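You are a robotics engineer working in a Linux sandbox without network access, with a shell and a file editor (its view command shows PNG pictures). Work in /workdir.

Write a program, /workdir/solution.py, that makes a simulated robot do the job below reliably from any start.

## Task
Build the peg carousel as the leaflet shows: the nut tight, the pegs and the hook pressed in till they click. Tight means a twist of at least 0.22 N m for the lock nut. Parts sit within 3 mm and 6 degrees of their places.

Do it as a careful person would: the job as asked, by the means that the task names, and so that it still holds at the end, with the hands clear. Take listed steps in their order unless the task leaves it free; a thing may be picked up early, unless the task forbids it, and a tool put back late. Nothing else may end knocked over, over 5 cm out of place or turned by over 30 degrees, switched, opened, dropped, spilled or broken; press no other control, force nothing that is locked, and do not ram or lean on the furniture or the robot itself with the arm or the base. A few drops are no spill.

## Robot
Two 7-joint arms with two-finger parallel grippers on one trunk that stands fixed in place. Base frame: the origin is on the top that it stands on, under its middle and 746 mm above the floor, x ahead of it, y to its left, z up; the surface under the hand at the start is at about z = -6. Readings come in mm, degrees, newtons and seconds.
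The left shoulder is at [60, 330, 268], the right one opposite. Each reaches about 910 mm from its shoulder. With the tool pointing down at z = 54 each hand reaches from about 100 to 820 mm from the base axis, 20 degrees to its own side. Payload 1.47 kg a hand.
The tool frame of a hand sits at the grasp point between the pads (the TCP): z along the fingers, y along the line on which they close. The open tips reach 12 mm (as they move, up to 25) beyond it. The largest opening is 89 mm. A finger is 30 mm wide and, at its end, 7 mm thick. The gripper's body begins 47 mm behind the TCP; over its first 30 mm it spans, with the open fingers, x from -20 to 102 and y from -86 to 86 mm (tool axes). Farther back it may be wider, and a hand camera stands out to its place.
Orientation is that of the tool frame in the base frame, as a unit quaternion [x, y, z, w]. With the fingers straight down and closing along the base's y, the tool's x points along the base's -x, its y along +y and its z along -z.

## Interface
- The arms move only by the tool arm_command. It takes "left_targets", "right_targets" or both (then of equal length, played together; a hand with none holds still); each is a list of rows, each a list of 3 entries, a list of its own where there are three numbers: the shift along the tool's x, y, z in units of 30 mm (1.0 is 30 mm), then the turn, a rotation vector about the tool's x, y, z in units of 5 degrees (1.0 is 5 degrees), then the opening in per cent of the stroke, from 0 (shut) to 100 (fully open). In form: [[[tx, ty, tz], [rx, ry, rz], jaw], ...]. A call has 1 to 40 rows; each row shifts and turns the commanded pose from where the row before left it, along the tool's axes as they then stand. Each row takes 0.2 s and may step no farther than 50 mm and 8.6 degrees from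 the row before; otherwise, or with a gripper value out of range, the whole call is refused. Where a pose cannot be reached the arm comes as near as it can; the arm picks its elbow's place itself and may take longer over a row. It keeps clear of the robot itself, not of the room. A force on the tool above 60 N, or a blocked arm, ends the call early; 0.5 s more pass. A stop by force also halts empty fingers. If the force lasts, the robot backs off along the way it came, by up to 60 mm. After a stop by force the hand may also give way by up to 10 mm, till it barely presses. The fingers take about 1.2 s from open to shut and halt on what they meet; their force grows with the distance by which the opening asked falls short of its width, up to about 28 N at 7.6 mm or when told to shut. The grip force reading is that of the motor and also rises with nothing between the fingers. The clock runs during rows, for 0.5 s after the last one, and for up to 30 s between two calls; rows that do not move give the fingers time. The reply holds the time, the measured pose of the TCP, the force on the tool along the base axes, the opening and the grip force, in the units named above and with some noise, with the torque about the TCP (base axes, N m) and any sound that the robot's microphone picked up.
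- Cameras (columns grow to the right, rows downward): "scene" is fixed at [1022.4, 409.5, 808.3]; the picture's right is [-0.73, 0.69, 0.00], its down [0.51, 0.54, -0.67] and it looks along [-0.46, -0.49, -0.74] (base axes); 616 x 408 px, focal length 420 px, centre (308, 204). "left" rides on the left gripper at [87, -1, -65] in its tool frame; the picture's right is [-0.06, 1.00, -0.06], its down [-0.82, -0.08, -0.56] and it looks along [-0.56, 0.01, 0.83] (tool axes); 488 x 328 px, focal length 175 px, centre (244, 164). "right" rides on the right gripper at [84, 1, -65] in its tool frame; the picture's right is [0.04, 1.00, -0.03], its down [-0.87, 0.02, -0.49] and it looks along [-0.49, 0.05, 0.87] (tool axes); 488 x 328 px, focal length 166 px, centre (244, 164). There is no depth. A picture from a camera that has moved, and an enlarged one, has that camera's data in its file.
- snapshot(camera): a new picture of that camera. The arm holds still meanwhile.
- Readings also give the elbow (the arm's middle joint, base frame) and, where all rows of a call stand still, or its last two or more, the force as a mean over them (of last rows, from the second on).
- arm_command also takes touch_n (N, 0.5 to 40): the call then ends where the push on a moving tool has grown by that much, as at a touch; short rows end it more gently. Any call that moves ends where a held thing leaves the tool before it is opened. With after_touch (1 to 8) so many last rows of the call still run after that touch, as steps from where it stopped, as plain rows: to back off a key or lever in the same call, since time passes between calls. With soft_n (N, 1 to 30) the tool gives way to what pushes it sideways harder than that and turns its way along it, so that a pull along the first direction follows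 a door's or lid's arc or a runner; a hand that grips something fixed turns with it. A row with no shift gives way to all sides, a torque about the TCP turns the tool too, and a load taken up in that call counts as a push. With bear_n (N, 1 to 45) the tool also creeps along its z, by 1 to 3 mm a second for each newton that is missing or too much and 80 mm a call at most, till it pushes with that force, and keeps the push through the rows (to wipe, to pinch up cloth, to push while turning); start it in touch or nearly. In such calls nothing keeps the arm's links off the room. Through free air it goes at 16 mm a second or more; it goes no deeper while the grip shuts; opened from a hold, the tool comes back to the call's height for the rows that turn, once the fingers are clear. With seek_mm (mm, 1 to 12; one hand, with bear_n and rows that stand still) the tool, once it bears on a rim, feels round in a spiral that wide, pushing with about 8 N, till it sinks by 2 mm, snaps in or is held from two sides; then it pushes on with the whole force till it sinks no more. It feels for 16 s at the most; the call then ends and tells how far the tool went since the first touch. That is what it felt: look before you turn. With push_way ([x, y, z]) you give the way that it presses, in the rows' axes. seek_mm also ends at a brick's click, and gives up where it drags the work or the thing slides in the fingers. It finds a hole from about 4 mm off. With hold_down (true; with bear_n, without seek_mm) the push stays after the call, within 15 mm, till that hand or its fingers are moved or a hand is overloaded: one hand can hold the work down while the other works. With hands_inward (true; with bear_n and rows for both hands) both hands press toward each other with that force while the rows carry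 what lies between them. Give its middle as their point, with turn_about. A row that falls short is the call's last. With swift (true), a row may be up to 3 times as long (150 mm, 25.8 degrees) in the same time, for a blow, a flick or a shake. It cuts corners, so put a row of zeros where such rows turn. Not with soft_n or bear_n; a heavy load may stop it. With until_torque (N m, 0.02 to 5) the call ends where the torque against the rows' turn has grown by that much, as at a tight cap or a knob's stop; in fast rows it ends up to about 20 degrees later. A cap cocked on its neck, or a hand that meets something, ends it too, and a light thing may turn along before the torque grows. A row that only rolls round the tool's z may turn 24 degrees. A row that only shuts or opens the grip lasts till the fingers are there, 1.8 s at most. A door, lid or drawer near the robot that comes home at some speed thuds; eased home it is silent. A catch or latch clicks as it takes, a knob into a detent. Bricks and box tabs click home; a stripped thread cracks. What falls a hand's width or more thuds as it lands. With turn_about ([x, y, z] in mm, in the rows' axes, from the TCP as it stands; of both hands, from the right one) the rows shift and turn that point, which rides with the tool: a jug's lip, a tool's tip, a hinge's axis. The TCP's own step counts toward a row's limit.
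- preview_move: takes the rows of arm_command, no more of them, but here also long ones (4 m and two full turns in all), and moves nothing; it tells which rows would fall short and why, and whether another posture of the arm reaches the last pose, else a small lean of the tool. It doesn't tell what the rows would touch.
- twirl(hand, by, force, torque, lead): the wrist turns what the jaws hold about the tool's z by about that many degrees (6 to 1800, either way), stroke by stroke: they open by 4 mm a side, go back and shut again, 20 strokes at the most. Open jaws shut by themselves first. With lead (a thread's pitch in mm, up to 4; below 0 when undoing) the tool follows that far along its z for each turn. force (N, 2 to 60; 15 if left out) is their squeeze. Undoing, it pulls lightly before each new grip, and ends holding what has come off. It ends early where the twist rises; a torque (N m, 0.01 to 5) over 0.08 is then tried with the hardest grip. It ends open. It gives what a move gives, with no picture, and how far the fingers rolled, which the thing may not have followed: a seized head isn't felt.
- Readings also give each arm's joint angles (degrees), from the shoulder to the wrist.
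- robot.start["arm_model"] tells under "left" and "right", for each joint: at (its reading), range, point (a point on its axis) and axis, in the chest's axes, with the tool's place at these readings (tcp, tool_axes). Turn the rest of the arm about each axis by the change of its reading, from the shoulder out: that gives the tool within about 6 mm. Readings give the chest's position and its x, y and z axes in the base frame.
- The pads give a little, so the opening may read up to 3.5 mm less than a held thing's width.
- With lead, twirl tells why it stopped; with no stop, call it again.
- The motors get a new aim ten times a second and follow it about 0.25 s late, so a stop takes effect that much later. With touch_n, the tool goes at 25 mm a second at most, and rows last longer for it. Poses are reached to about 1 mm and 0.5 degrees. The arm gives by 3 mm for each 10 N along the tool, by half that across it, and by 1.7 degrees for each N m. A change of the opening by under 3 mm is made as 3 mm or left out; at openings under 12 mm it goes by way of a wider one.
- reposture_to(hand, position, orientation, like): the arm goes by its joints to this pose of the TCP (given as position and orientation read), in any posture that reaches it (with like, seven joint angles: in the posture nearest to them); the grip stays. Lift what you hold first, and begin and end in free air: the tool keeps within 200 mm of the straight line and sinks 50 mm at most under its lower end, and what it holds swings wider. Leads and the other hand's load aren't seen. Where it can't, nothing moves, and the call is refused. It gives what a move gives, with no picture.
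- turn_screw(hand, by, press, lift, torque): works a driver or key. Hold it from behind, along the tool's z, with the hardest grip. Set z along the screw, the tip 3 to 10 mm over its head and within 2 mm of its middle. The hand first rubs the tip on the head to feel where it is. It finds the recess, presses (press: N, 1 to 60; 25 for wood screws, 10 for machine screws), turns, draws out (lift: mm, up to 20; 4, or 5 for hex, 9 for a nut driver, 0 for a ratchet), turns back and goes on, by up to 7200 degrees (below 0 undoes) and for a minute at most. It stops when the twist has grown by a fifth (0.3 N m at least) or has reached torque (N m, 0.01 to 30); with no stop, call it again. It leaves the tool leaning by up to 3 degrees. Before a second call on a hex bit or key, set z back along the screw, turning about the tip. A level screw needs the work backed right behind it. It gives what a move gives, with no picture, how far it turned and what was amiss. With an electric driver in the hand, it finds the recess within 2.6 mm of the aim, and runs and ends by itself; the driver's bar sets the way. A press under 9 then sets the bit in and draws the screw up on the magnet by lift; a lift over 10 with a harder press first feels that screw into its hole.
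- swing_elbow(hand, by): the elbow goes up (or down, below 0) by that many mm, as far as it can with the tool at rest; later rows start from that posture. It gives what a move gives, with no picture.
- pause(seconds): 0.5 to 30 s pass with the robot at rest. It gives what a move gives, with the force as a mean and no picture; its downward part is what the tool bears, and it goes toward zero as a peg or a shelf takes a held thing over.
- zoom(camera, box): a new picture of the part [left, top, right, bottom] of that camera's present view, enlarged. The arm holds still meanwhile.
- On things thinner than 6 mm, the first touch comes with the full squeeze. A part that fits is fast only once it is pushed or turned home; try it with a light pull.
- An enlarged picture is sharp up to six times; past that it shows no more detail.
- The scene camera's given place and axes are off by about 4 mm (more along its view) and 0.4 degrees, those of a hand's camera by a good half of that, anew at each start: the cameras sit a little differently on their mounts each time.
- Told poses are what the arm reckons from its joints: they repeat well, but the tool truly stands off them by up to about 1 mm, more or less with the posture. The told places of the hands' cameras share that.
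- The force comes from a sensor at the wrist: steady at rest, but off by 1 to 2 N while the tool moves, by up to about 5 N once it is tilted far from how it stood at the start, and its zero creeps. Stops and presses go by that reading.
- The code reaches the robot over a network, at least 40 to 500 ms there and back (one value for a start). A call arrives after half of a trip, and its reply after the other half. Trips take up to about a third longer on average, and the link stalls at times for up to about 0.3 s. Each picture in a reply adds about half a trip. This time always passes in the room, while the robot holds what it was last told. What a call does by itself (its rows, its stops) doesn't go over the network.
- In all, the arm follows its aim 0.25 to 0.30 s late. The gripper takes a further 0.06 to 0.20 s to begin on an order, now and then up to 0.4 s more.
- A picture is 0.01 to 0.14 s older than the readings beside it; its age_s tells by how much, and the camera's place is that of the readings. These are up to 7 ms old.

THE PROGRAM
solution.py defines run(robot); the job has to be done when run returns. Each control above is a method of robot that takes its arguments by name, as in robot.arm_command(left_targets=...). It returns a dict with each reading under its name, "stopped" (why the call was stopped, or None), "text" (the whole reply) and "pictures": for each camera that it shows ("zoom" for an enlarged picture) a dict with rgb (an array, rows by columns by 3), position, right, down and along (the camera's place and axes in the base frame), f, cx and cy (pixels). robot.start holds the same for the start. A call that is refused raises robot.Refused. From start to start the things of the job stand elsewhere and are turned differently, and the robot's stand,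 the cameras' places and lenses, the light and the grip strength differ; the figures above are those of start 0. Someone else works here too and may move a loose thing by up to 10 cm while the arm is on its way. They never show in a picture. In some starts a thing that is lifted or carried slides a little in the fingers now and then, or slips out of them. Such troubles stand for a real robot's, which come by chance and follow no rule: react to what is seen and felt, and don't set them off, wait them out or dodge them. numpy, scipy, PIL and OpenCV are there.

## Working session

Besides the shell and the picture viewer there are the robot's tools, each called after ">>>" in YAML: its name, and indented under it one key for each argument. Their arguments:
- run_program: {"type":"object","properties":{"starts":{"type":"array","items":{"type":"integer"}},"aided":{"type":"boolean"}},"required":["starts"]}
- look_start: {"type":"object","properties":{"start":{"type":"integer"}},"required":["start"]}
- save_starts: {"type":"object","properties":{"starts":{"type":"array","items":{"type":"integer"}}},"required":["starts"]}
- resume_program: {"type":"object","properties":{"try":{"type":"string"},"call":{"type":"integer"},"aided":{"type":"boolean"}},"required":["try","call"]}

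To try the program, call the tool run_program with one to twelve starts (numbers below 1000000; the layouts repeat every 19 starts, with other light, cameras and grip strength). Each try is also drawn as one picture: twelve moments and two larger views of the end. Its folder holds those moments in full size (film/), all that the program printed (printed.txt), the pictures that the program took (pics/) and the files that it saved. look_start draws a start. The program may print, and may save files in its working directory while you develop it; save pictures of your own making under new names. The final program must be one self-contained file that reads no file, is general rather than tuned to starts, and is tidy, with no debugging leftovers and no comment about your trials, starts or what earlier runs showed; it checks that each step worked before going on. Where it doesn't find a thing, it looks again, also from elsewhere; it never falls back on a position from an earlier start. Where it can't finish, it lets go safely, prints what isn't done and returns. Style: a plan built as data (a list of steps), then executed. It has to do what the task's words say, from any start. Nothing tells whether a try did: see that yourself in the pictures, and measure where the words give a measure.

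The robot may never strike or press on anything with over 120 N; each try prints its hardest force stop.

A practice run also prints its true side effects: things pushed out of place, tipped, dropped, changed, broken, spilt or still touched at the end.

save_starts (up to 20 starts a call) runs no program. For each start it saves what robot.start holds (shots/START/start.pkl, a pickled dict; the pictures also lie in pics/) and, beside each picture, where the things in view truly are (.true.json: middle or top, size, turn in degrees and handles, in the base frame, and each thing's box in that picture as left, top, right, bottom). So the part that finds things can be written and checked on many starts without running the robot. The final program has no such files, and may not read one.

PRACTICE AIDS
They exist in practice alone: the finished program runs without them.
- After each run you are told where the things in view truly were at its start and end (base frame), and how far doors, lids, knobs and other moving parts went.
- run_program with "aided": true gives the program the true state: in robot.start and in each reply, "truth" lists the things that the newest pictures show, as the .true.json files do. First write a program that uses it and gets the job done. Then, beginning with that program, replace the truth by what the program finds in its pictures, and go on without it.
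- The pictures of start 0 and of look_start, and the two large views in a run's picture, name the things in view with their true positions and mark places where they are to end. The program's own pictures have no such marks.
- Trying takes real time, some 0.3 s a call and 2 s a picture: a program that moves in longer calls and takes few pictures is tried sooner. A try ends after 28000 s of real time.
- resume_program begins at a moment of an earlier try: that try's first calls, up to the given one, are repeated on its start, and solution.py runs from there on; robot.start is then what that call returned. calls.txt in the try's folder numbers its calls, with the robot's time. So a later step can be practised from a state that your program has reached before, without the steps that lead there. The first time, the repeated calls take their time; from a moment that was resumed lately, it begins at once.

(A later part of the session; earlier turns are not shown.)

```bash
cd /workdir && cat src/e_find.py src/f_hand.py src/g_scene.py
```

```text
# ---------------------------------------------------------------- finding things

LEAFLET_LEAN = shift(z=6) @ turn(x=-30)
LEAFLET = union(box(214, (-4, 12), (-6, 311)).at(LEAFLET_LEAN), box(200, (60, 150), (0, 100)))


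def locate(part, photos, slack=(8, 8, 8, 20, 20, 20), reaches=(7, 5, 4, 3, 2, 1.5), pivot=None, shape=None):
    """A part's pose refined in the photos, and how well each point of its outline was met.

    slack holds along and about the axes of pivot, or else of the part at its middle.
    """
    kind = part.kind
    pivot = part.T @ pose(kind.middle) if pivot is None else pivot
    inner = inv(pivot) @ part.T
    drawn = (shape or kind.shape).at(inner)

    def outline(T, photo):
        points, normals = silhouette(drawn, 1.7, T, photo)
        if kind is NUT:
            face = 13 * (apply(inv(T @ inner), photo.T[:3, 3])[2] > 0)
            rim, outward = silhouette(disc(4.3, (face, face + 0.01)), 0.7, T @ inner, photo)
            return np.r_[points, rim], np.r_[normals, -outward]
        return points, normals

    T, met = fit_edges(outline, [photo.layers(kind.colour) for photo in photos], pivot, photos, slack, reaches)
    return T @ inner, met


def shown(photos, colour, points):
    """How much of the colour the photos show at those of the points that they see."""
    values = np.concatenate([photo.at(photo.score(colour), points) for photo in photos])
    return values.mean() if len(values) else 0.0


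def learn_palette(board, photos):
    """A camera's white, by the grey mat, and how yellow the wooden table looks to it."""
    def colours(points):
        return np.concatenate([photo.at(photo.rgb, points) for photo in photos])

    grey = np.median(colours(apply(board, lattice(range(-300, 301, 10), range(-120, 121, 20), [MAT_TOP]))), 0)
    white = np.float32(photos[0].white[1] * grey / grey[1] * (1.045, 1, 0.95))
    table = colours(apply(board, lattice(range(-380, 381, 10), (-175, -155), [TABLE_TOP])))
    return white, np.percentile(tint(np.log(table / white + 0.05), "yellow"), 70)


def find_leaflet(board, photos):
    """The leaflet's stand: a white sheet that rises from the table behind the board."""
    across = np.linspace(-200, 200, 12)
    inside = [(x, 0, 10) for x in across] + [(x, 0, z) for x in (-200, 200) for z in (30, 60, 90, 120)]
    outside = [(x, -10, -6) for x in across] + [(x, 0, z) for x in (-225, 225) for z in (10, 20, 30, 40)]
    places = np.array([board @ shift(x, y, TABLE_TOP) for x in range(-160, 161, 8) for y in range(136, 250, 4)])
    places = np.concatenate([places @ turn(z=yaw) for yaw in range(-16, 17, 2)])
    score = 0
    for probes, sign in ((inside, 1), (outside, -1)):
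        points = apply(LEAFLET_LEAN, probes) @ places[:, :3, :3].transpose(0, 2, 1) + places[:, None, :3, 3]
        score += sign * sum(sample(photo.score("white"), photo.project(points)).mean(1) for photo in photos)
    outline = partial(silhouette, box(210, (0, 3), (0, 297)).at(LEAFLET_LEAN), 8)
    return LEAFLET.at(fit_edges(outline, [photo.layers("white") for photo in photos], places[score.argmax()], photos,
                                (5, 5, 0.01, 0.01, 0.01, 2), (9, 9, 6, 3))[0])


def find_cloth(board, photos):
    """Boxes round wide things whose colour is much warmer than the table's."""
    grid = lattice(range(-630, 540, 6), range(-190, 320, 6), [-45])
    points, edge = apply(board, grid), apply(board, lattice(range(-380, 381, 10), (-175, -155), [TABLE_TOP]))
    votes = np.zeros(len(grid))
    warmth = [np.float32(np.log((photo.rgb[..., 0] + 6.0) / (photo.rgb[..., 2] + 6.0) * photo.white[2] / photo.white[0]))
              for photo in photos]
    wood = np.median(np.concatenate([photo.at(image, edge) for photo, image in zip(photos, warmth)]))
    for photo, image in zip(photos, warmth):
        votes += np.sign(sample(image, [photo.project(points)])[0] - wood - 0.25) * photo.sees(points)
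    wide = cv2.morphologyEx(np.uint8(votes > 0).reshape(195, -1), cv2.MORPH_OPEN, np.ones((8, 8)))
    count, labels = cv2.connectedComponents(wide)
    spans = [np.percentile(grid[labels.ravel() == k], (0, 100), axis=0).T for k in range(1, count)]
    return [box(x + (inset, -inset), y + (inset, -inset), (TABLE_TOP, top)).at(board)
            for x, y, _ in spans for inset, top in ((-8, -25), (12, 10))]


def find_racked(board, photos, known):
    """The parts that sit in their racks and are not yet known."""
    found = []
    for kind in KINDS:
        for home in kind.homes:
            part = Part(kind, board @ home, racked=True)
            if any(norm(other.middle - part.middle) < 10 for other in known + found):
                continue
            if shown(photos, kind.colour, part.skin[kind.skin[:, 2] > 4]) > 0.35:
                part.T, met = locate(part, photos, (1, 1, 0.1, 0.01, 0.01, 1), (3, 2, 1.5), part.T, kind.top)
                if met.mean() > 0.7 and len(met) > 40 and norm(untwist(inv(board @ home) @ part.T)) < 3.5:
                    found.append(part)
    return found


@lru_cache(None)
def templates(kind, pitch):
    """For each stance and heading: the turn, and voxel offsets from the anchor inside and beside the part."""
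    cloud = np.random.default_rng(0).uniform(kind.skin.min(0) - 14, kind.skin.max(0) + 14, (8000, 3))
    inside = cloud[kind.shape.distance(cloud) < -1.2][:40]
    out = []
    for stance in kind.stances:
        around, skin = apply(stance, cloud[:1500]), apply(stance, kind.skin)
        gap = norm(around[:, None, :2] - skin[::3, :2], axis=2).min(1)
        beside = cloud[np.argsort(np.abs(gap - 10) + 0.2 * np.abs(around[:, 2] - skin[:, 2].mean()))[:20]]
        for yaw in range(0, 360, 60 if kind is NUT else 10):
            T = turn(z=yaw) @ stance
            out.append((T, np.round(apply(T, np.r_[inside, beside] - kind.anchor) / pitch).astype(int)))
    return tuple(np.array(column) for column in zip(*out))


def search(kind, board, area, photos, known, solids):
    """Finds parts of a kind in an area of the board, until none is missing or nothing more fits.

    The photos vote for voxels by colour; the part's templates that match the votes best are fitted.
    """
    pitch, pad = 3.0, 32
    low, high = np.array([*area, (TABLE_TOP + 2, 30)]).T
    counts = ((high - low) / pitch).astype(int)
    voxels = np.float32(apply(board, np.indices(counts).reshape(3, -1).T * pitch + low))
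    pixels = [np.float32(photo.project(voxels)).reshape(counts[0], -1, 2) for photo in photos]
    images = [cv2.GaussianBlur(photo.score(kind.colour), (0, 0), 1.5) for photo in photos]
    explained = [part.bulk for part in known if part.kind.colour == kind.colour]
    if kind is NUT:
        explained += [disc(37, (-10, 0)).at(board), solids[solids.corners[..., 2].max(1) > board[2, 3] + 25]]
    found, failures, untried = [], 0, np.ones(len(voxels), bool)
    turns, offsets = templates(kind, pitch)
    weights = np.float32(np.r_[np.full(40, 1 / 40), np.full(20, -1 / 20)])
    while failures < 4 and sum(part.kind is kind for part in known + found) < kind.count:
        for (photo, image), shape in product(zip(photos, images), explained):
            photo.paint(image, shape, 0, 3)
        votes = (sum(sample(image, where) for image, where in zip(images, pixels)) / len(photos)).reshape(counts)
        relief = (votes - cv2.blur(votes, (31, 31))).ravel()
        seeds = np.flatnonzero((relief > 0.1) & untried)[::2]
        seeds = seeds[np.argsort(-relief[seeds])[:4000]]
        seeds = seeds[solids.distance(voxels[seeds]) > 1][:1200] if len(seeds) else seeds
        if len(seeds) == 0:
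            break
        padded = np.pad(votes, pad)
        strides = np.array(padded.strides) // padded.itemsize
        flat = (np.array(np.unravel_index(seeds, counts)).T + pad) @ strides
        scores = np.array([padded.ravel()[flat[:, None] + offset @ strides] @ weights for offset in offsets])
        spot = voxels[seeds[scores.max(0).argmax()]]
        scores *= norm(voxels[seeds] - spot, axis=1) < 50
        best = scores.max(1)
        of_each_stance = [row[best[row].argmax()] for row in np.arange(len(best)).reshape(len(kind.stances), -1)]
        fits = []
        for k in {*np.argsort(-best)[:4], *of_each_stance}:
            if best[k] > max(0.7 * best.max(), 0.1):
                T = pose(voxels[seeds[scores[k].argmax()]], board[:3, :3]) @ turns[k] @ inv(pose(kind.anchor))
                fits.append(locate(Part(kind, T), photos))
                if kind in (YELLOW, RED):
                    fits.append(locate(Part(kind, T @ shift(z=-42) @ turn(y=180)), photos))
        fits = [fit for fit in fits if solids.distance(apply(fit[0], kind.skin)).min() > -4]
        T, met = max(fits, key=lambda fit: (fit[1] - 0.6).sum(), default=(None, np.zeros(1)))
        note(2, 'try', kind.name, best.max(), apply(inv(board), spot), len(fits), met.mean(), len(met))
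        if met.mean() > 0.65 and len(met) > 60:
            found.append(Part(kind, locate(Part(kind, T), photos, reaches=(4, 3, 2, 1.5, 1))[0]))
            explained = [found[-1].bulk]
        else:
            failures += 1
            untried &= norm(voxels - spot, axis=1) > 25
    return found


# ---------------------------------------------------------------- one hand

class Link:
    """The robot, its latest readings and the number of clicks heard so far."""

    def __init__(self, robot):
        self.robot, self.readings, self.clicks = robot, robot.start, 0

    def call(self, name, **arguments):
        try:
            reply = getattr(self.robot, name)(**arguments)
        except self.robot.Refused as reason:
            raise Trouble(f"{name} was refused: {reason}") from None
        if "left_position" in reply:
            self.readings = reply
        self.clicks += any(sound in str(reply.get("heard")) for sound in ("snap", "click"))
        return reply


class Hand:
    """One arm with its gripper and camera.

    load is the part held, with its pose in the tool's frame; exit lists the poses that lead back to free air.
    """

    def __init__(self, link, side):
        self.link, self.side, self.sign = link, side, 1 if side == "left" else -1
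        self.chain = Chain(link.readings, side)
        self.shoulder = self.chain.points[0]
        self.first = link.readings["pictures"][side]
        self.mount = inv(self.chain.tool) @ camera_pose(self.first)
        self.arm_error, self.camera_error = np.eye(4), np.eye(4)
        self.white, self.wood = np.full(3, 230.0), None
        self.jaw, self.load, self.exit = 100.0, None, []

    def reading(self, name):
        return np.array(self.link.readings[f"{self.side}_{name}"], float)

    @property
    def pose(self):
        return self.arm_error @ read_pose(self.link.readings, self.side)

    @property
    def width(self):
        return int(round(float(self.reading("gripper_width"))))

    @property
    def joints(self):
        return np.radians(self.reading("joint angles"))

    @property
    def shape(self):
        limbs = (disc(45, 40).at(pose(point)) for point in self.limbs(self.joints[None])[0])
        return union(union(PALM, fingers(self.width)).at(self.pose), *limbs)

    @property
    def plumb(self):
        """The way to push for a force straight down: under load the arm gives way outward."""
        inward = (self.shoulder - self.pose[:3, 3]) * (1, 1, 0)
        return 0.27 * inward / norm(inward) - (0, 0, 0.96)

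    def limbs(self, Q):
        """The middles of the balls that fill the arm, for each posture."""
        _, points, axes = self.chain.forward(Q)
        joint, along, far, across, out = LIMBS.T
        return points[:, joint] + self.sign * (out[:, None] * axes[:, across] - far[:, None] * axes[:, along])

    def arm_room(self, obstacles, Q):
        """How near the arm comes to the obstacles. The shoulder's ball cannot dodge them and counts less."""
        gaps = obstacles.distance(self.limbs(Q), LIMB + 30) - LIMB
        gaps[:, 0] = 8 + gaps[:, 0] / 5
        return gaps.min(1)

    def postures(self, tools, obstacles):
        """A posture for each tool pose, and the room that it leaves round the arm (none where it is out of reach)."""
        tools = np.reshape(tools, (-1, 4, 4))
        best, gaps, tight = np.zeros((len(tools), 7)), np.full(len(tools), -np.inf), np.arange(len(tools))
        for swivel in (0, 0.5, -0.5, 0.9):
            Q, reached = self.chain.solve(tools[tight], swivel)
            found = np.where(reached, self.arm_room(obstacles, Q), -np.inf)
            better = found > gaps[tight] + 1.5
            best[tight[better]], gaps[tight[better]] = Q[better], found[better]
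            tight = np.flatnonzero((gaps < 7) & (gaps > -50))
        return best, gaps

    def effort(self, tools, obstacles):
        """A cost of tool poses, for stretched joints and the way there; infinite where the arm cannot be."""
        Q, gaps = self.postures(tools, obstacles)
        elbow, wrist, roll = np.degrees(np.abs(Q[:, [3, 5, 6]])).T
        awkward = np.maximum(45 - elbow, 0) / 15 + np.maximum(25 - wrist, 0) / 10 + np.maximum(roll - 135, 0) / 25
        cost = awkward + 3 * nearness(gaps, 8) + 0.25 * np.abs(Q - self.joints).max(1)
        return np.where(gaps > 0, cost, np.inf)

    def checked(self, reply, may_stop=False):
        """Whether the call was stopped; a lost part or a stop that was not asked for is a trouble."""
        if self.load and self.width < 3:
            lost, self.load = self.load, None
            raise Trouble(f"the {lost.kind.name} slipped out of the fingers")
        if reply["stopped"] and not may_stop:
            raise Trouble(f"the {self.side} arm was stopped: {reply['stopped']}")
        return bool(reply["stopped"])

    def play(self, steps, **options):
        """Runs steps (shift and turn in the tool's axes)."""
        rows = [[(step[:3] / 30).tolist(), (step[3:] / 5).tolist(), self.jaw] for step in np.array(steps, float)]
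        return self.checked(self.link.call("arm_command", **{self.side + "_targets": rows}, **options), bool(options))

    def move(self, goal, **options):
        """Goes straight to a pose; tells whether a touch ended the move."""
        way = untwist(inv(self.pose) @ goal)
        count = int(max(norm(way[:3]) / 40, norm(way[3:]) / 8)) + 1
        return self.play([np.r_[way[:3] @ twist(way * k / count)[:3, :3], way[3:]] / count for k in range(count)],
                         **options)

    def settle(self, goal, within, **options):
        """Goes to a pose and corrects what the arm lags behind."""
        for _ in range(4):
            way = untwist(inv(self.pose) @ goal)
            if max(norm(way[:3]), norm(way[3:])) < within:
                break
            if self.move(goal if norm(way) > 3 else self.pose @ twist(0.7 * way), **options):
                return True
        return False

    def roll(self, angle, pace, **options):
        """Turns about the tool's z, by at most so many degrees a row."""
        count = int(np.ceil(abs(angle) / pace))
        return count > 0 and self.play([(0, 0, 0, 0, 0, angle / count)] * count, **options)

    def wrench(self, torque, zero):
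        """Turns on in small steps till this twist (N m) stays at rest; returns the greatest twist felt."""
        felt = [0]
        while len(felt) < 30 and max(felt) < torque:
            self.roll(1.5, 1.5)
            felt.append(abs(self.reading("torque")[2] - zero))
        note(1, 'wrench', np.array(felt))
        return max(felt)

    def enter(self, way):
        """Feels along a way from free air to a grip."""
        self.settle(way[0], 1.5)
        for here, goal in zip(way, way[1:]):
            self.exit.insert(0, here)
            self.settle(goal, 0.6, touch_n=5)
            if norm(self.pose[:3, 3] - goal[:3, 3]) > 3:
                raise Trouble(f"the {self.side} hand met something on its way")

    def leave(self):
        """Goes back to free air."""
        while self.exit:
            if self.settle(self.exit.pop(0), 4, touch_n=14) and self.load:
                raise Trouble(f"the {self.load.kind.name} is caught")

    def jump(self, goal, joints, splits=2):
        """Swings to a posture by the joints, in two halves if the robot does not take it as one."""
        half = (self.joints + joints) / 2
        between, told = self.chain.forward(half[None])[0][0], inv(self.arm_error) @ goal
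        try:
            reply = self.link.call("reposture_to", hand=self.side, position=told[:3, 3].tolist(),
                                   orientation=Rotation.from_matrix(told[:3, :3]).as_quat().tolist(),
                                   like=np.degrees(joints).tolist())
        except Trouble:
            note(1, 'split', np.degrees(self.joints), np.degrees(joints), self.pose[:3, 3], between[:3, 3], goal[:3, 3])
            if not splits:
                raise
            self.jump(between, half, splits - 1)
            self.jump(goal, joints, splits - 1)
        else:
            self.checked(reply)

    def open(self, width):
        self.load = None
        if abs(self.jaw * STROKE / 100 - width) > 1:
            self.jaw = float(min(100, 100 * width / STROKE))
            self.play([np.zeros(6)])

    def grasp(self, part, pinch):
        """Shuts the fingers on a part, and checks by their opening that they hold it as meant."""
        self.open(0)
        if not -3.5 <= self.width - pinch.width <= (7 if pinch.is_round and pinch.width < 10 else 2.5):
            found = self.width
            self.open(max(found, pinch.width) + 10)
            raise Trouble(f"the fingers shut to {found} mm on the {part.kind.name}, not {pinch.width} mm")
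        self.load = Part(part.kind, squared(inv(self.pose) @ part.T, pinch), pinch)

    def facing(self, point, distance, azimuth, polar, spin=0.0, gaze=20.0):
        """The tool pose whose camera sees a point from that direction, gaze degrees off the tool's z."""
        sight = pose(point) @ turn(z=azimuth) @ turn(y=polar) @ shift(z=distance) @ turn(x=180)
        return sight @ turn(z=spin) @ turn(y=gaze) @ pose(-self.mount[:3, 3])

    def view(self, tool):
        """The camera's whole view at a tool pose, with the fingers in it."""
        return Photo(self.first["rgb"], self.first["f"], (self.first["cx"], self.first["cy"]),
                     tool @ self.mount @ self.camera_error, screens=union(PALM[:1], fingers(self.width)).at(tool))

    def photograph(self, points, tiles=1, margin=15):
        """An enlarged picture that holds the points, put together from tiles by tiles pictures."""
        view = self.view(self.pose)
        pixels, border = view.project(points), margin * view.scale(points)[:, None]
        pixels = np.clip(np.r_[pixels - border, pixels + border], 0, view.size)
        zoom = min(6.0, tiles * (view.size / (np.ptp(pixels, axis=0) + 1e-6)).min())
        tile = view.size / max(zoom, tiles + 0.02)
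        corner = np.clip((pixels.min(0) + pixels.max(0) - tiles * tile) / 2, 0, view.size - tiles * tile - 1e-6)
        f, centre = view.f * view.size[0] / tile[0], (view.centre + 0.5 - corner) * view.size / tile
        pieces = []
        for row, column in product(range(tiles), repeat=2):
            low = corner + tile * (column, row)
            picture = self.link.call("zoom", camera=self.side, box=np.r_[low, low + tile].tolist())["pictures"]["zoom"]
            k = f / picture["f"]
            offset = centre - 0.5 - view.size * (column, row) - k * (np.array([picture["cx"], picture["cy"]]) - 0.5)
            pieces.append(cv2.warpAffine(picture["rgb"], np.c_[k * np.eye(2), offset], view.size.tolist(),
                                         borderMode=cv2.BORDER_REPLICATE))
        rgb = np.vstack([np.hstack(pieces[k:k + tiles]) for k in range(0, len(pieces), tiles)])
        return Photo(rgb, f, centre, self.arm_error @ camera_pose(picture) @ self.camera_error,
                     self.white, self.wood or 0.0, view.screens)


# ---------------------------------------------------------------- what is where

class Scene:
    """The board and the things round it, the loose parts, and the parts built in by (kind, spoke)."""

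    def __init__(self, board):
        self.board = self.hub = board
        self.jig = union(GROUND, JIG).at(board)
        self.furniture = None
        self.loose, self.built = [], {}

    @property
    def solids(self):
        """What is not a part. Until it has been seen, the room over the table and behind the board is kept clear."""
        unknown = union(box(900, 900, (TABLE_TOP, 0)), *(LEAFLET.at(shift(x, 160, TABLE_TOP)) for x in (-110, 110)))
        return union(self.jig, *(self.furniture or [unknown.at(self.board)]))

    @property
    def parts(self):
        return self.loose + list(self.built.values())

    @property
    def arms(self):
        return {spoke: part for (kind, spoke), part in self.built.items() if kind is ARM}

    def things(self, *but):
        return union(self.solids, BEYOND.at(self.board), *(part.bulk for part in self.parts if part not in but))

    def seat(self, kind, spoke):
        """The pose in which a part is let go on the carousel."""
        if kind is ARM:
            return self.hub @ turn(z=60 * spoke) @ shift(SOCKET_RADIUS)
        if kind in (NUT, HOOK):
            return self.hub @ shift(z=THREAD_START if kind is NUT else HOOK_HOME)
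        return self.arms[spoke].T @ shift(EYES[kind is RED], 0, 8)

    def refit(self, part, photos, **options):
        """A part's pose in these photos, or None if they show that it is not near where it was."""
        kind, others = part.kind, self.things(part)
        photos = [photo.behind(others) for photo in photos]
        fits = [locate(Part(kind, part.T @ turn(z=spin)), photos, **options)
                for spin in (range(0, 180, 30) if kind in (YELLOW, RED) else [0])]
        T, met = max(fits, key=lambda fit: fit[1].mean())
        note(2, 'refit', kind.name, met.mean(), len(met), untwist(inv(part.T) @ T), keep=(kind, part.T, T, photos))
        if len(met) < 30:
            return part.T
        if kind.is_round:
            T = T @ turn(z=heading((inv(T) @ part.T)[:, 0]))
        return T if met.mean() > 0.5 else None

    def inspect(self, photos):
        """Follows the carousel, which may turn in its cup, and the arms, which have play in their sockets."""
        arms, before = self.arms, self.hub
        if arms:
            bars = np.concatenate([apply(arm.T, lattice((25, 35, 62, 70, 78), (-4, 4), [8])) for arm in arms.values()])
            turns = [self.hub @ turn(z=angle) for angle in sorted(range(-28, 29, 4), key=abs)]
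            scores = [shown(photos, "blue", apply(T @ inv(before), bars)) for T in turns]
            self.hub = turns[np.argmax(scores) if max(scores) > scores[0] + 0.15 else 0]
        if len(arms) < ARM.count:
            things = union(self.jig, *(arm.bulk.at(self.hub @ inv(before)) for arm in arms.values()))
            T, met = fit_edges(socket_outline, [photo.layers("white") for photo in photos], self.hub,
                               [photo.behind(things) for photo in photos], (1, 1, 0.1, 0.01, 0.01, 4), (3, 2, 1, 0.7))
            note(2, 'hub', met.mean(), len(met), untwist(inv(self.hub) @ T))
            self.hub = T if met.mean() > 0.55 and len(met) > 30 else self.hub
        for part in self.built.values():
            part.T = self.hub @ inv(before) @ part.T
        for arm in arms.values():
            T = self.refit(arm, photos, slack=(0.7, 0.7, 0.05, 0.01, 0.01, 2), reaches=(5, 3, 2, 1), pivot=arm.T)
            arm.T = arm.T if T is None else T
        if len(arms) == ARM.count:
            tenons = apply(inv(self.hub), [arms[spoke].T[:3, 3] for spoke in range(6)])
            middle = tenons.mean(0) * (1, 1, 0)
            self.hub = self.hub @ pose(middle) @ turn(z=wrap(heading((tenons - middle).T), 60).mean())
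        for (kind, spoke), part in self.built.items():
            if kind in (YELLOW, RED):
                part.T = self.seat(kind, spoke)
```

```bash
cd /workdir && cat src/h_plan.py
```

```text
# ---------------------------------------------------------------- planning grips and ways

# way: the poses from free air to the tool's pose; exit: those that lead back to free air.
Reach = namedtuple("Reach", "cost hand load opening way exit")

MOST_TILT = 66
HANDOVER_COST = 4
STANDOFF, HOVER = 55, 30


def cheapest(costs, groups, each=1):
    """Indices by rising cost, with at most so many from each group."""
    order = np.lexsort((costs, groups))
    order = order[np.arange(len(order)) - np.searchsorted(groups[order], groups[order]) < each]
    return order[np.argsort(costs[order])]


def trace(way):
    """Closely spaced poses along a way, without its first."""
    return np.concatenate([line(a, b, 6)[1:] for a, b in zip(way, way[1:])])


def room(obstacles, tools, width, load=None):
    """For each tool pose, how near the gripper and its load come to the obstacles."""
    points, palm = hand_points(width)
    points = points if load is None else np.r_[points, load.skin]
    return np.minimum(obstacles.clearance(tools, points), obstacles.clearance(tools, palm, 25) - 5)


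class Planner:
    """Chooses grips, postures and ways that are clear of all that the scene holds."""

    def __init__(self, scene, hands):
        self.scene, self.hands = scene, hands

    def other(self, hand):
        return self.hands[hand is self.hands[0]]

    def by_side(self, part):
        """Both hands, first the one on the part's side."""
        return sorted(self.hands, key=lambda hand: -hand.sign * apply(inv(self.scene.board), part.middle)[0])

    def obstacles(self, hand, *but):
        return union(self.scene.things(*but), self.other(hand).shape)

    def route(self, hand, goal):
        """Two poses, above the hand and above the goal, between which the arm can swing by its joints."""
        obstacles, here = self.obstacles(hand), hand.pose
        least = min(0, hand.arm_room(obstacles, hand.joints[None])[0] - 3)
        levels = self.scene.board[2, 3] + np.array([-99, 90, 150, 220, 300])
        for margin, back, level, pull in product((16, 8), (0, 90), levels, (0, 0.15, 0.3)):
            ends = [pose((hand.shoulder - T[:3, 3]) * (pull, pull, 0) * (level > T[2, 3]))
                    @ shift(z=max(level - T[2, 3], 0)) @ T for T in np.array([here, goal]) @ shift(z=-back)]
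            Q, free = hand.postures(ends, obstacles)
            if np.allclose(ends[0], here):
                Q[0], free[0] = hand.joints, 1
            if free.min() <= least:
                continue
            swing = np.linspace(*Q, int(np.abs((Q[1] - Q[0]) * (20, 20, 10, 15, 8, 8, 4)).max()) + 3)
            path = np.r_[line(here, ends[0], 20), hand.chain.forward(swing)[0][1:-1], line(ends[1], goal, 20)]
            gaps = room(obstacles, path, hand.width, hand.load)
            gone = np.r_[0, np.cumsum(norm(np.diff(path[:, :3] * (60, 60, 60, 1), axis=0), axis=(1, 2)))]
            wanted = np.minimum(gaps[0] + 0.05 * gone, gaps[-1] + 0.05 * (gone[-1] - gone)).clip(max=margin) - 2
            if (gaps > wanted).all() and hand.arm_room(obstacles, swing).min() > least:
                return ends, Q[1]
        raise Trouble(f"the {hand.side} arm has no free way")

    def vantage(self, hand, points, distance, earlier):
        """The tool pose whose camera best shows what the earlier photos show little of, or from one side only."""
        things, middle = self.scene.things(), points.mean(0)
        screens = things[things.distances(points).min(1) > -1]
        angles = lattice(range(0, 360, 30), (12, 30, 45, 58), (0, 90, 180, 270), (14, 35))
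        tools = np.array([hand.facing(middle, distance, *some) for some in angles])
        obstacles = self.obstacles(hand)
        costs = hand.effort(tools, obstacles) + angles[:, 1] / 20
        usable = np.flatnonzero((costs < 9) & (obstacles.clearance(tools, hand_outposts(hand.width), 50) > 45))
        usable = usable[cheapest(costs[usable], usable // 8, 2)]
        if len(usable) == 0:
            raise Trouble(f"the {hand.side} hand has no place to look from")
        worth = np.array([hand.view(tools[k]).behind(screens).sees(points) for k in usable], float)
        sights = (tools[usable] @ hand.mount)[:, :3, 3] - middle
        for photo in earlier:
            sight = photo.T[:3, 3] - middle
            apart = arccos(sights @ sight / distance / norm(sight))
            worth *= np.where(photo.behind(screens).sees(points), 0.05 + 0.45 * (apart[:, None] / 60).clip(max=1), 1)
        return tools[usable[np.argmax(np.log(worth.sum(1) + 1e-9) - 0.08 * costs[usable])]]

    def seating(self, hand, load, seat):
        """The pose of the part at its seat in which this hand best brings it there, if there is one."""
        if load.pinch is not load.kind.pinches[0] or arccos(-load.T[2, 2]) > load.kind.lean + 10:
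            return None
        places = np.array([seat @ turn(z=spin) for spin in load.kind.spins])
        tools, obstacles = places @ inv(load.T), self.scene.things()
        costs = np.maximum(*(hand.effort(shift(z=z) @ tools, obstacles) for z in (0, load.kind.entry + 30)))
        gaps = np.minimum(*(room(obstacles, tools, load.pinch.width + extra) for extra in (0, RELEASE)))
        costs += np.where(gaps > 0.3, 2 * nearness(gaps, 4), np.inf)
        return places[costs.argmin()] if np.isfinite(costs.min()) else None

    def meeting(self, giver, load, seat):
        """Where the giver holds its load out, and the other hand's reach for a grip that can seat it."""
        taker, kind, table = self.other(giver), load.kind, grips(load.kind)
        body = union(PALM, fingers(load.pinch.width), fingers(load.pinch.width + OPENINGS[0]))
        frames = [load.T @ turn(z=spin) for spin in (range(0, 180, 30) if kind.is_round else [0])]
        frame, grip = lattice(range(len(frames)), np.flatnonzero(table.seats)).astype(int).T
        tools = np.array(frames)[frame] @ table.tools[grip]
        opening = kind.pinches[0].width + OPENINGS[0]
        gaps = body.clearance(tools, hand_outposts(opening))
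        costs = table.costs[grip] + arccos(-table.tools[grip, 2, 2]) / 20 + 3 * nearness(gaps, 8) + 99 * (gaps < 2)
        tried = 0
        for k in cheapest(costs, 10000 * frame + table.groups[grip])[:30]:
            taken = Part(kind, inv(table.tools[grip[k]]), kind.pinches[0])
            path = line(tools[k] @ shift(z=-STANDOFF), tools[k], 12)
            if room(body, path, opening).min() < 2 or room(body, tools[k], taken.pinch.width)[0] < 2:
                continue
            tried += 1
            if tried < 9 and self.seating(taker, taken, seat) is not None:
                place = self.meeting_place(giver, load, path)
                if place is not None:
                    return place, Reach(costs[k], taker, taken, opening, place @ path[[0, -1]], [])
        return None

    def meeting_place(self, giver, load, path):
        """A pose of the giver, low and beside the carousel, at which the taker can follow a path in its frame."""
        taker, board, things = self.other(giver), self.scene.board, self.scene.things()
        across = Rotation.align_vectors([(0, giver.sign, 0)], [path[0, :3, 2] - (0, 0, 1)])[0].as_matrix()
        turns = np.array([turn(z=yaw) @ turn(x=tilt) @ turn(y=roll) @ pose(axes=across)
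                          for yaw, tilt, roll in product((-50, -25, 0, 25, 50), (-25, 0, 25), range(0, 360, 20))])
        turns = turns[(turns[:, 2, 2] < 0.2) & ((turns @ path[0])[:, 2, 2] < 0.2)]
        spots = lattice((-160, 160), (-90, 0), (20, 70, 130))
        places = np.concatenate([pose(spot) @ turns for spot in apply(board, spots)])
        costs = giver.effort(places, things) + (places[:, 2, 3] - board[2, 3]) / 80
        for hand, T in ((taker, path[0]), (taker, path[-1]), (giver, shift(z=-STANDOFF))):
            best = np.argsort(costs)[:len(costs) // 2]
            places, costs = places[best], costs[best] + hand.effort(places[best] @ T, things) / 2
        for place in places[np.argsort(costs)[:np.isfinite(costs).sum()]]:
            if (room(things, [place, place @ shift(z=-STANDOFF)], 50, load).min() > 15
                    and room(things, place @ path[[0, -1]], 50).min() > 15):
                return place
        return None

    def reaches(self, hand, part, allowed=True):
        """The ways in which a hand can take a part up with the grips allowed, best first."""
        kind, table, obstacles = part.kind, grips(part.kind), self.scene.things(part)
        spins = [0]
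        if kind.is_round:
            lying = heading(part.T[2]) + np.array([0, -12, 12, -25, 25, -40, 40])
            spins = lying if abs(part.T[2, 2]) < 0.9 else range(0, 180, 15)
        frames = np.array([part.T @ turn(z=spin) for spin in spins])
        steep = -frames[:, 2, :3] @ table.tools[:, :3, 2].T
        frame, grip = np.nonzero((arccos(steep) < MOST_TILT) & allowed)
        tools, groups = frames[frame] @ table.tools[grip], 10000 * frame + table.groups[grip]
        near = obstacles[obstacles.distances(part.middle)[:, 0] < 160]
        gaps = np.zeros(len(tools))
        for index, pinch in enumerate(kind.pinches):
            for points in (hand_outposts(pinch.width)[:8:3], hand_outposts(pinch.width + OPENINGS[-1])):
                some = (table.pinches[grip] == index) & (gaps >= 0)
                gaps[some] = near.clearance(tools[some], points, 6) - 1
        free = np.flatnonzero(gaps > 0)
        costs = table.costs[grip] + arccos(steep[frame, grip]) / 30 + 2 * nearness(gaps, 3)
        free = free[cheapest(costs[free], groups[free], 3)]
        costs[free] += hand.effort(tools[free], obstacles)
        exits = self.exits(part, obstacles)
        for k in sorted(free[np.isfinite(costs[free])], key=costs.__getitem__)[:60]:
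            load = Part(kind, inv(table.tools[grip[k]]), kind.pinches[table.pinches[grip[k]]])
            found = self.ways(hand, tools[k], load.pinch.width, part, obstacles, exits)
            if found:
                yield Reach(costs[k], hand, load, *found)

    def exits(self, part, obstacles):
        """The series of shifts by which a part itself can come away: straight up, or aside and then up."""
        gaps = obstacles.distances(part.skin).min(1)
        touching, around = obstacles[(gaps > -3) & (gaps < 1.5)], obstacles[(gaps >= 1.5) & (gaps < 120)]
        sideways = [(self.scene.board @ turn(z=yaw))[:3, 0] for yaw in range(0, 360, 45) if not part.racked]
        series = [[(0, 0, 70)]] + [[far * way + (0, 0, z) for z in (5, 70)] for far in (20, 45, 75) for way in sideways]
        free = []
        for shifts in series:
            path = trace([pose()] + [pose(step) for step in shifts])
            if around.clearance(path, part.skin).min() > 0.5 and (
                    part.racked or touching.clearance(path, part.skin).min() > -2):
                free.append(shifts)
        return free

    def ways(self, hand, tool, width, part, obstacles, exits):
        """The opening, the way in and the way out for a grip, if it has them."""
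        def first_free(series, things, opening):
            for shifts in series:
                way = np.array([tool] + [pose(step) @ tool for step in shifts])
                path = trace(way)
                if (things.clearance(path, hand_outposts(opening)).min() > 0.7 and room(things, path, opening).min() > 0.7
                        and np.isfinite(hand.effort(way, obstacles)).all()):
                    return way
            return None

        for opening in (min(width + extra, int(STROKE)) for extra in OPENINGS):
            if room(obstacles, tool, opening)[0] > 0.9 and room(obstacles, tool, width)[0] > 0.9:
                way_in = first_free([[-70 * tool[:3, 2]], [(0, 0, 70)], *exits], union(obstacles, part.bulk), opening)
                way_out = None if way_in is None else first_free(exits, obstacles, width)
                if way_out is not None:
                    return opening, way_in[::-1], way_out[1:]
        return None

    def pick(self, part, seat):
        """The best reach for a part: to seat it with the same hand, else with the other, else to lay it elsewhere."""
        table, fallback = grips(part.kind), None
        for hand in self.by_side(part):
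            best = next(self.reaches(hand, part), None)
            fallback = fallback or best
            if best and seat is None:
                break
            if best:
                direct = next((reach for reach in islice(self.reaches(hand, part, table.seats), 25)
                               if self.seating(hand, reach.load, seat) is not None), None)
                if direct and direct.cost < best.cost + HANDOVER_COST:
                    return direct
                passed = next((reach for reach in islice(self.reaches(hand, part, table.passes), 5)
                               if self.meeting(hand, reach.load, seat)), None)
                if passed or direct:
                    return passed or direct
        return fallback

    def easiest(self, parts):
        """Of parts of one kind, the one to take next: upright arms first, but lying pegs while there is most room."""
        order = sorted(parts, key=lambda part: round(part.T[2, 2]) * (-1 if part.kind is ARM else 1))
        return next((part for part in order if self.pick(part, None)), None)

    def in_the_way(self, wanted):
        """A loose part that can be taken up and, alone or with others, keeps the fingers from a wanted one."""
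        for count, part in product((1, 2, 3), wanted):
            gaps = {other: other.bulk.distance(part.skin, 70).min() for other in self.scene.loose if other is not part}
            near = sorted((other for other in gaps if gaps[other] < 70), key=lambda other: gaps[other] + 30 * other.racked)
            for group in combinations(near[:4], count):
                cleared = copy(self.scene)
                cleared.loose = [other for other in self.scene.loose if other not in group]
                if Planner(cleared, self.hands).pick(part, None):
                    for other in group:
                        if self.pick(other, None):
                            return other
        return None

    def resting(self, hand, load):
        """A tool pose that lays the load on a free spot of the mat."""
        kind, board, things = load.kind, self.scene.board, self.scene.things()
        lays = []
        for stance, spin in product(kind.stances, kind.spins if kind.is_round else [0]):
            T = stance @ turn(z=spin) @ pose(-kind.middle)
            pointing = (T @ inv(load.T))[:3, 2]
            T = turn(y=max(arccos(-pointing[2]) - 55, 0)) @ turn(z=-heading(pointing)) @ T
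            tool = shift(z=MAT_TOP - apply(T, kind.skin)[:, 2].min()) @ T @ inv(load.T)
            drop = max(1 - GROUND.clearance(tool, hand_outposts(load.pinch.width))[0], 0)
            cost = drop + apply(tool, load.middle)[2] + arccos(-tool[2, 2]) / 15
            lays.append((cost, shift(z=drop) @ tool))
        spots = lattice(range(-270, 291, 20), range(-100, 101, 20), [0])
        free = things[len(GROUND.poses):].distance(apply(board, spots + (0, 0, MAT_TOP + 15)), 80)
        free = np.minimum(free, JIG.distance(spots, 80))
        spots, free = spots[np.argsort(-free)[:40]], -np.sort(-free)[:40]
        for _, lay in sorted(lays, key=lambda item: item[0])[:3]:
            tools = np.array([board @ pose(spot) @ turn(z=yaw) @ lay for spot in spots for yaw in range(0, 360, 30)])
            gaps = things[len(GROUND.poses):].clearance(tools, np.r_[load.skin[::4], hand_outposts(50)], 30)
            costs = hand.effort(tools, things) - np.repeat(free, 12) / 20 - gaps / 5
            for k in np.argsort(costs)[:10]:
                path = line(shift(z=4) @ tools[k], shift(z=70) @ tools[k], 10)
                if np.isfinite(costs[k]) and room(things, path, load.pinch.width + RELEASE, load).min() > 2:
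                    return tools[k]
        raise Trouble(f"there is no free spot for the {kind.name}")

    def bearing(self, hand, part, obstacles):
        """A cost, and the stand (hand, part, tool pose) in which the shut fingertips rest on a part from above."""
        height, width, tilts = (22.5, 6, [0]) if part.kind is HOOK else (12, 0, (0, -15, 15, -30, 30))
        top = pose(apply(part.T, (0, 0, height))) @ turn(z=heading(part.T[:, 0]))
        angles = lattice(part.kind.spins, tilts)
        tools = np.array([top @ turn(z=spin) @ DOWN @ turn(y=tilt) @ shift(16 * np.sign(tilt), 0, -tip(width))
                          for spin, tilt in angles])
        outward, across = (top[:2, 3] - origin[:2] for origin in (hand.shoulder, self.scene.hub[:, 3]))
        costs = np.maximum(*(hand.effort(shift(z=z) @ tools, obstacles) for z in (0, HOVER))) + np.abs(angles[:, 1]) / 8
        costs += np.abs(tools[:, :2, 1] @ outward) / norm(outward) - tools[:, :2, 0] @ across / 200 + norm(outward) / 100
        costs[room(obstacles, tools, width) < 2] = np.inf
        return costs.min(), (hand, part, tools[costs.argmin()])

    def pressing(self, part, counterparts):
        """The stands of the hands: one on any of the counterparts, to hold it down, and then one on the part."""
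        options = []
        for hand in self.hands:
            cost, stand = self.bearing(hand, part, self.scene.things(part))
            taken = [PALM.at(pose(offset) @ stand[2]) for offset in lattice((-15, 15), (-15, 15), (-HOVER, HOVER))]
            for counterpart in counterparts:
                extra, hold = self.bearing(self.other(hand), counterpart, union(self.scene.things(counterpart), *taken))
                options.append((cost + extra / 2 - norm(counterpart.middle - part.middle) / 15, [hold, stand]))
            if not counterparts:
                options.append((cost, [stand]))
        cost, stands = min(options, key=lambda option: option[0])
        if not np.isfinite(cost):
            raise Trouble(f"no hand can press the {part.kind.name}")
        note(1, 'pressing', [(hand.side, round(arccos(-tool[2, 2]))) for hand, _, tool in stands], cost)
        return stands

    def screwing(self):
        """The hand that turns the nut and its pose at the middle of a stroke; the other's pose astride an arm's end."""
        scene, options = self.scene, []
        sweep = union(disc(114, (95, 175)), disc(64, (55, 350))).at(scene.hub)
        for hand in self.hands:
            outward = heading(scene.hub[:3, 3] - hand.shoulder)
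            middle = pose(scene.built[NUT, 0].T[:3, 3] + (0, 0, 5 + tip(36))) @ turn(z=outward + 180) @ DOWN
            turning = hand.effort(middle, scene.things())[0] + norm(middle[:3, 3] - hand.shoulder) / 200
            for arm in scene.arms.values():
                tools = np.array([arm.T @ shift(EYES[1], 0, 4) @ DOWN @ turn(y=tilt) @ shift(z=-12) @ turn(z=flip)
                                  for tilt, flip in product((40, 50, 60, 68), (0, 180))])
                gaps = np.minimum(room(sweep, tools, 40), 4 * room(scene.things(arm), tools, 40))
                costs = np.maximum(*(self.other(hand).effort(tools @ shift(z=-z), union(sweep, scene.things()))
                                     for z in (0, STANDOFF))) + np.where(gaps > 4, 4 * nearness(gaps, 16), np.inf)
                options.append((turning + costs.min(), hand, middle, tools[costs.argmin()]))
        cost, *choice = min(options, key=lambda option: option[0])
        if not np.isfinite(cost):
            raise Trouble("no hand can steady the carousel")
        return choice
```

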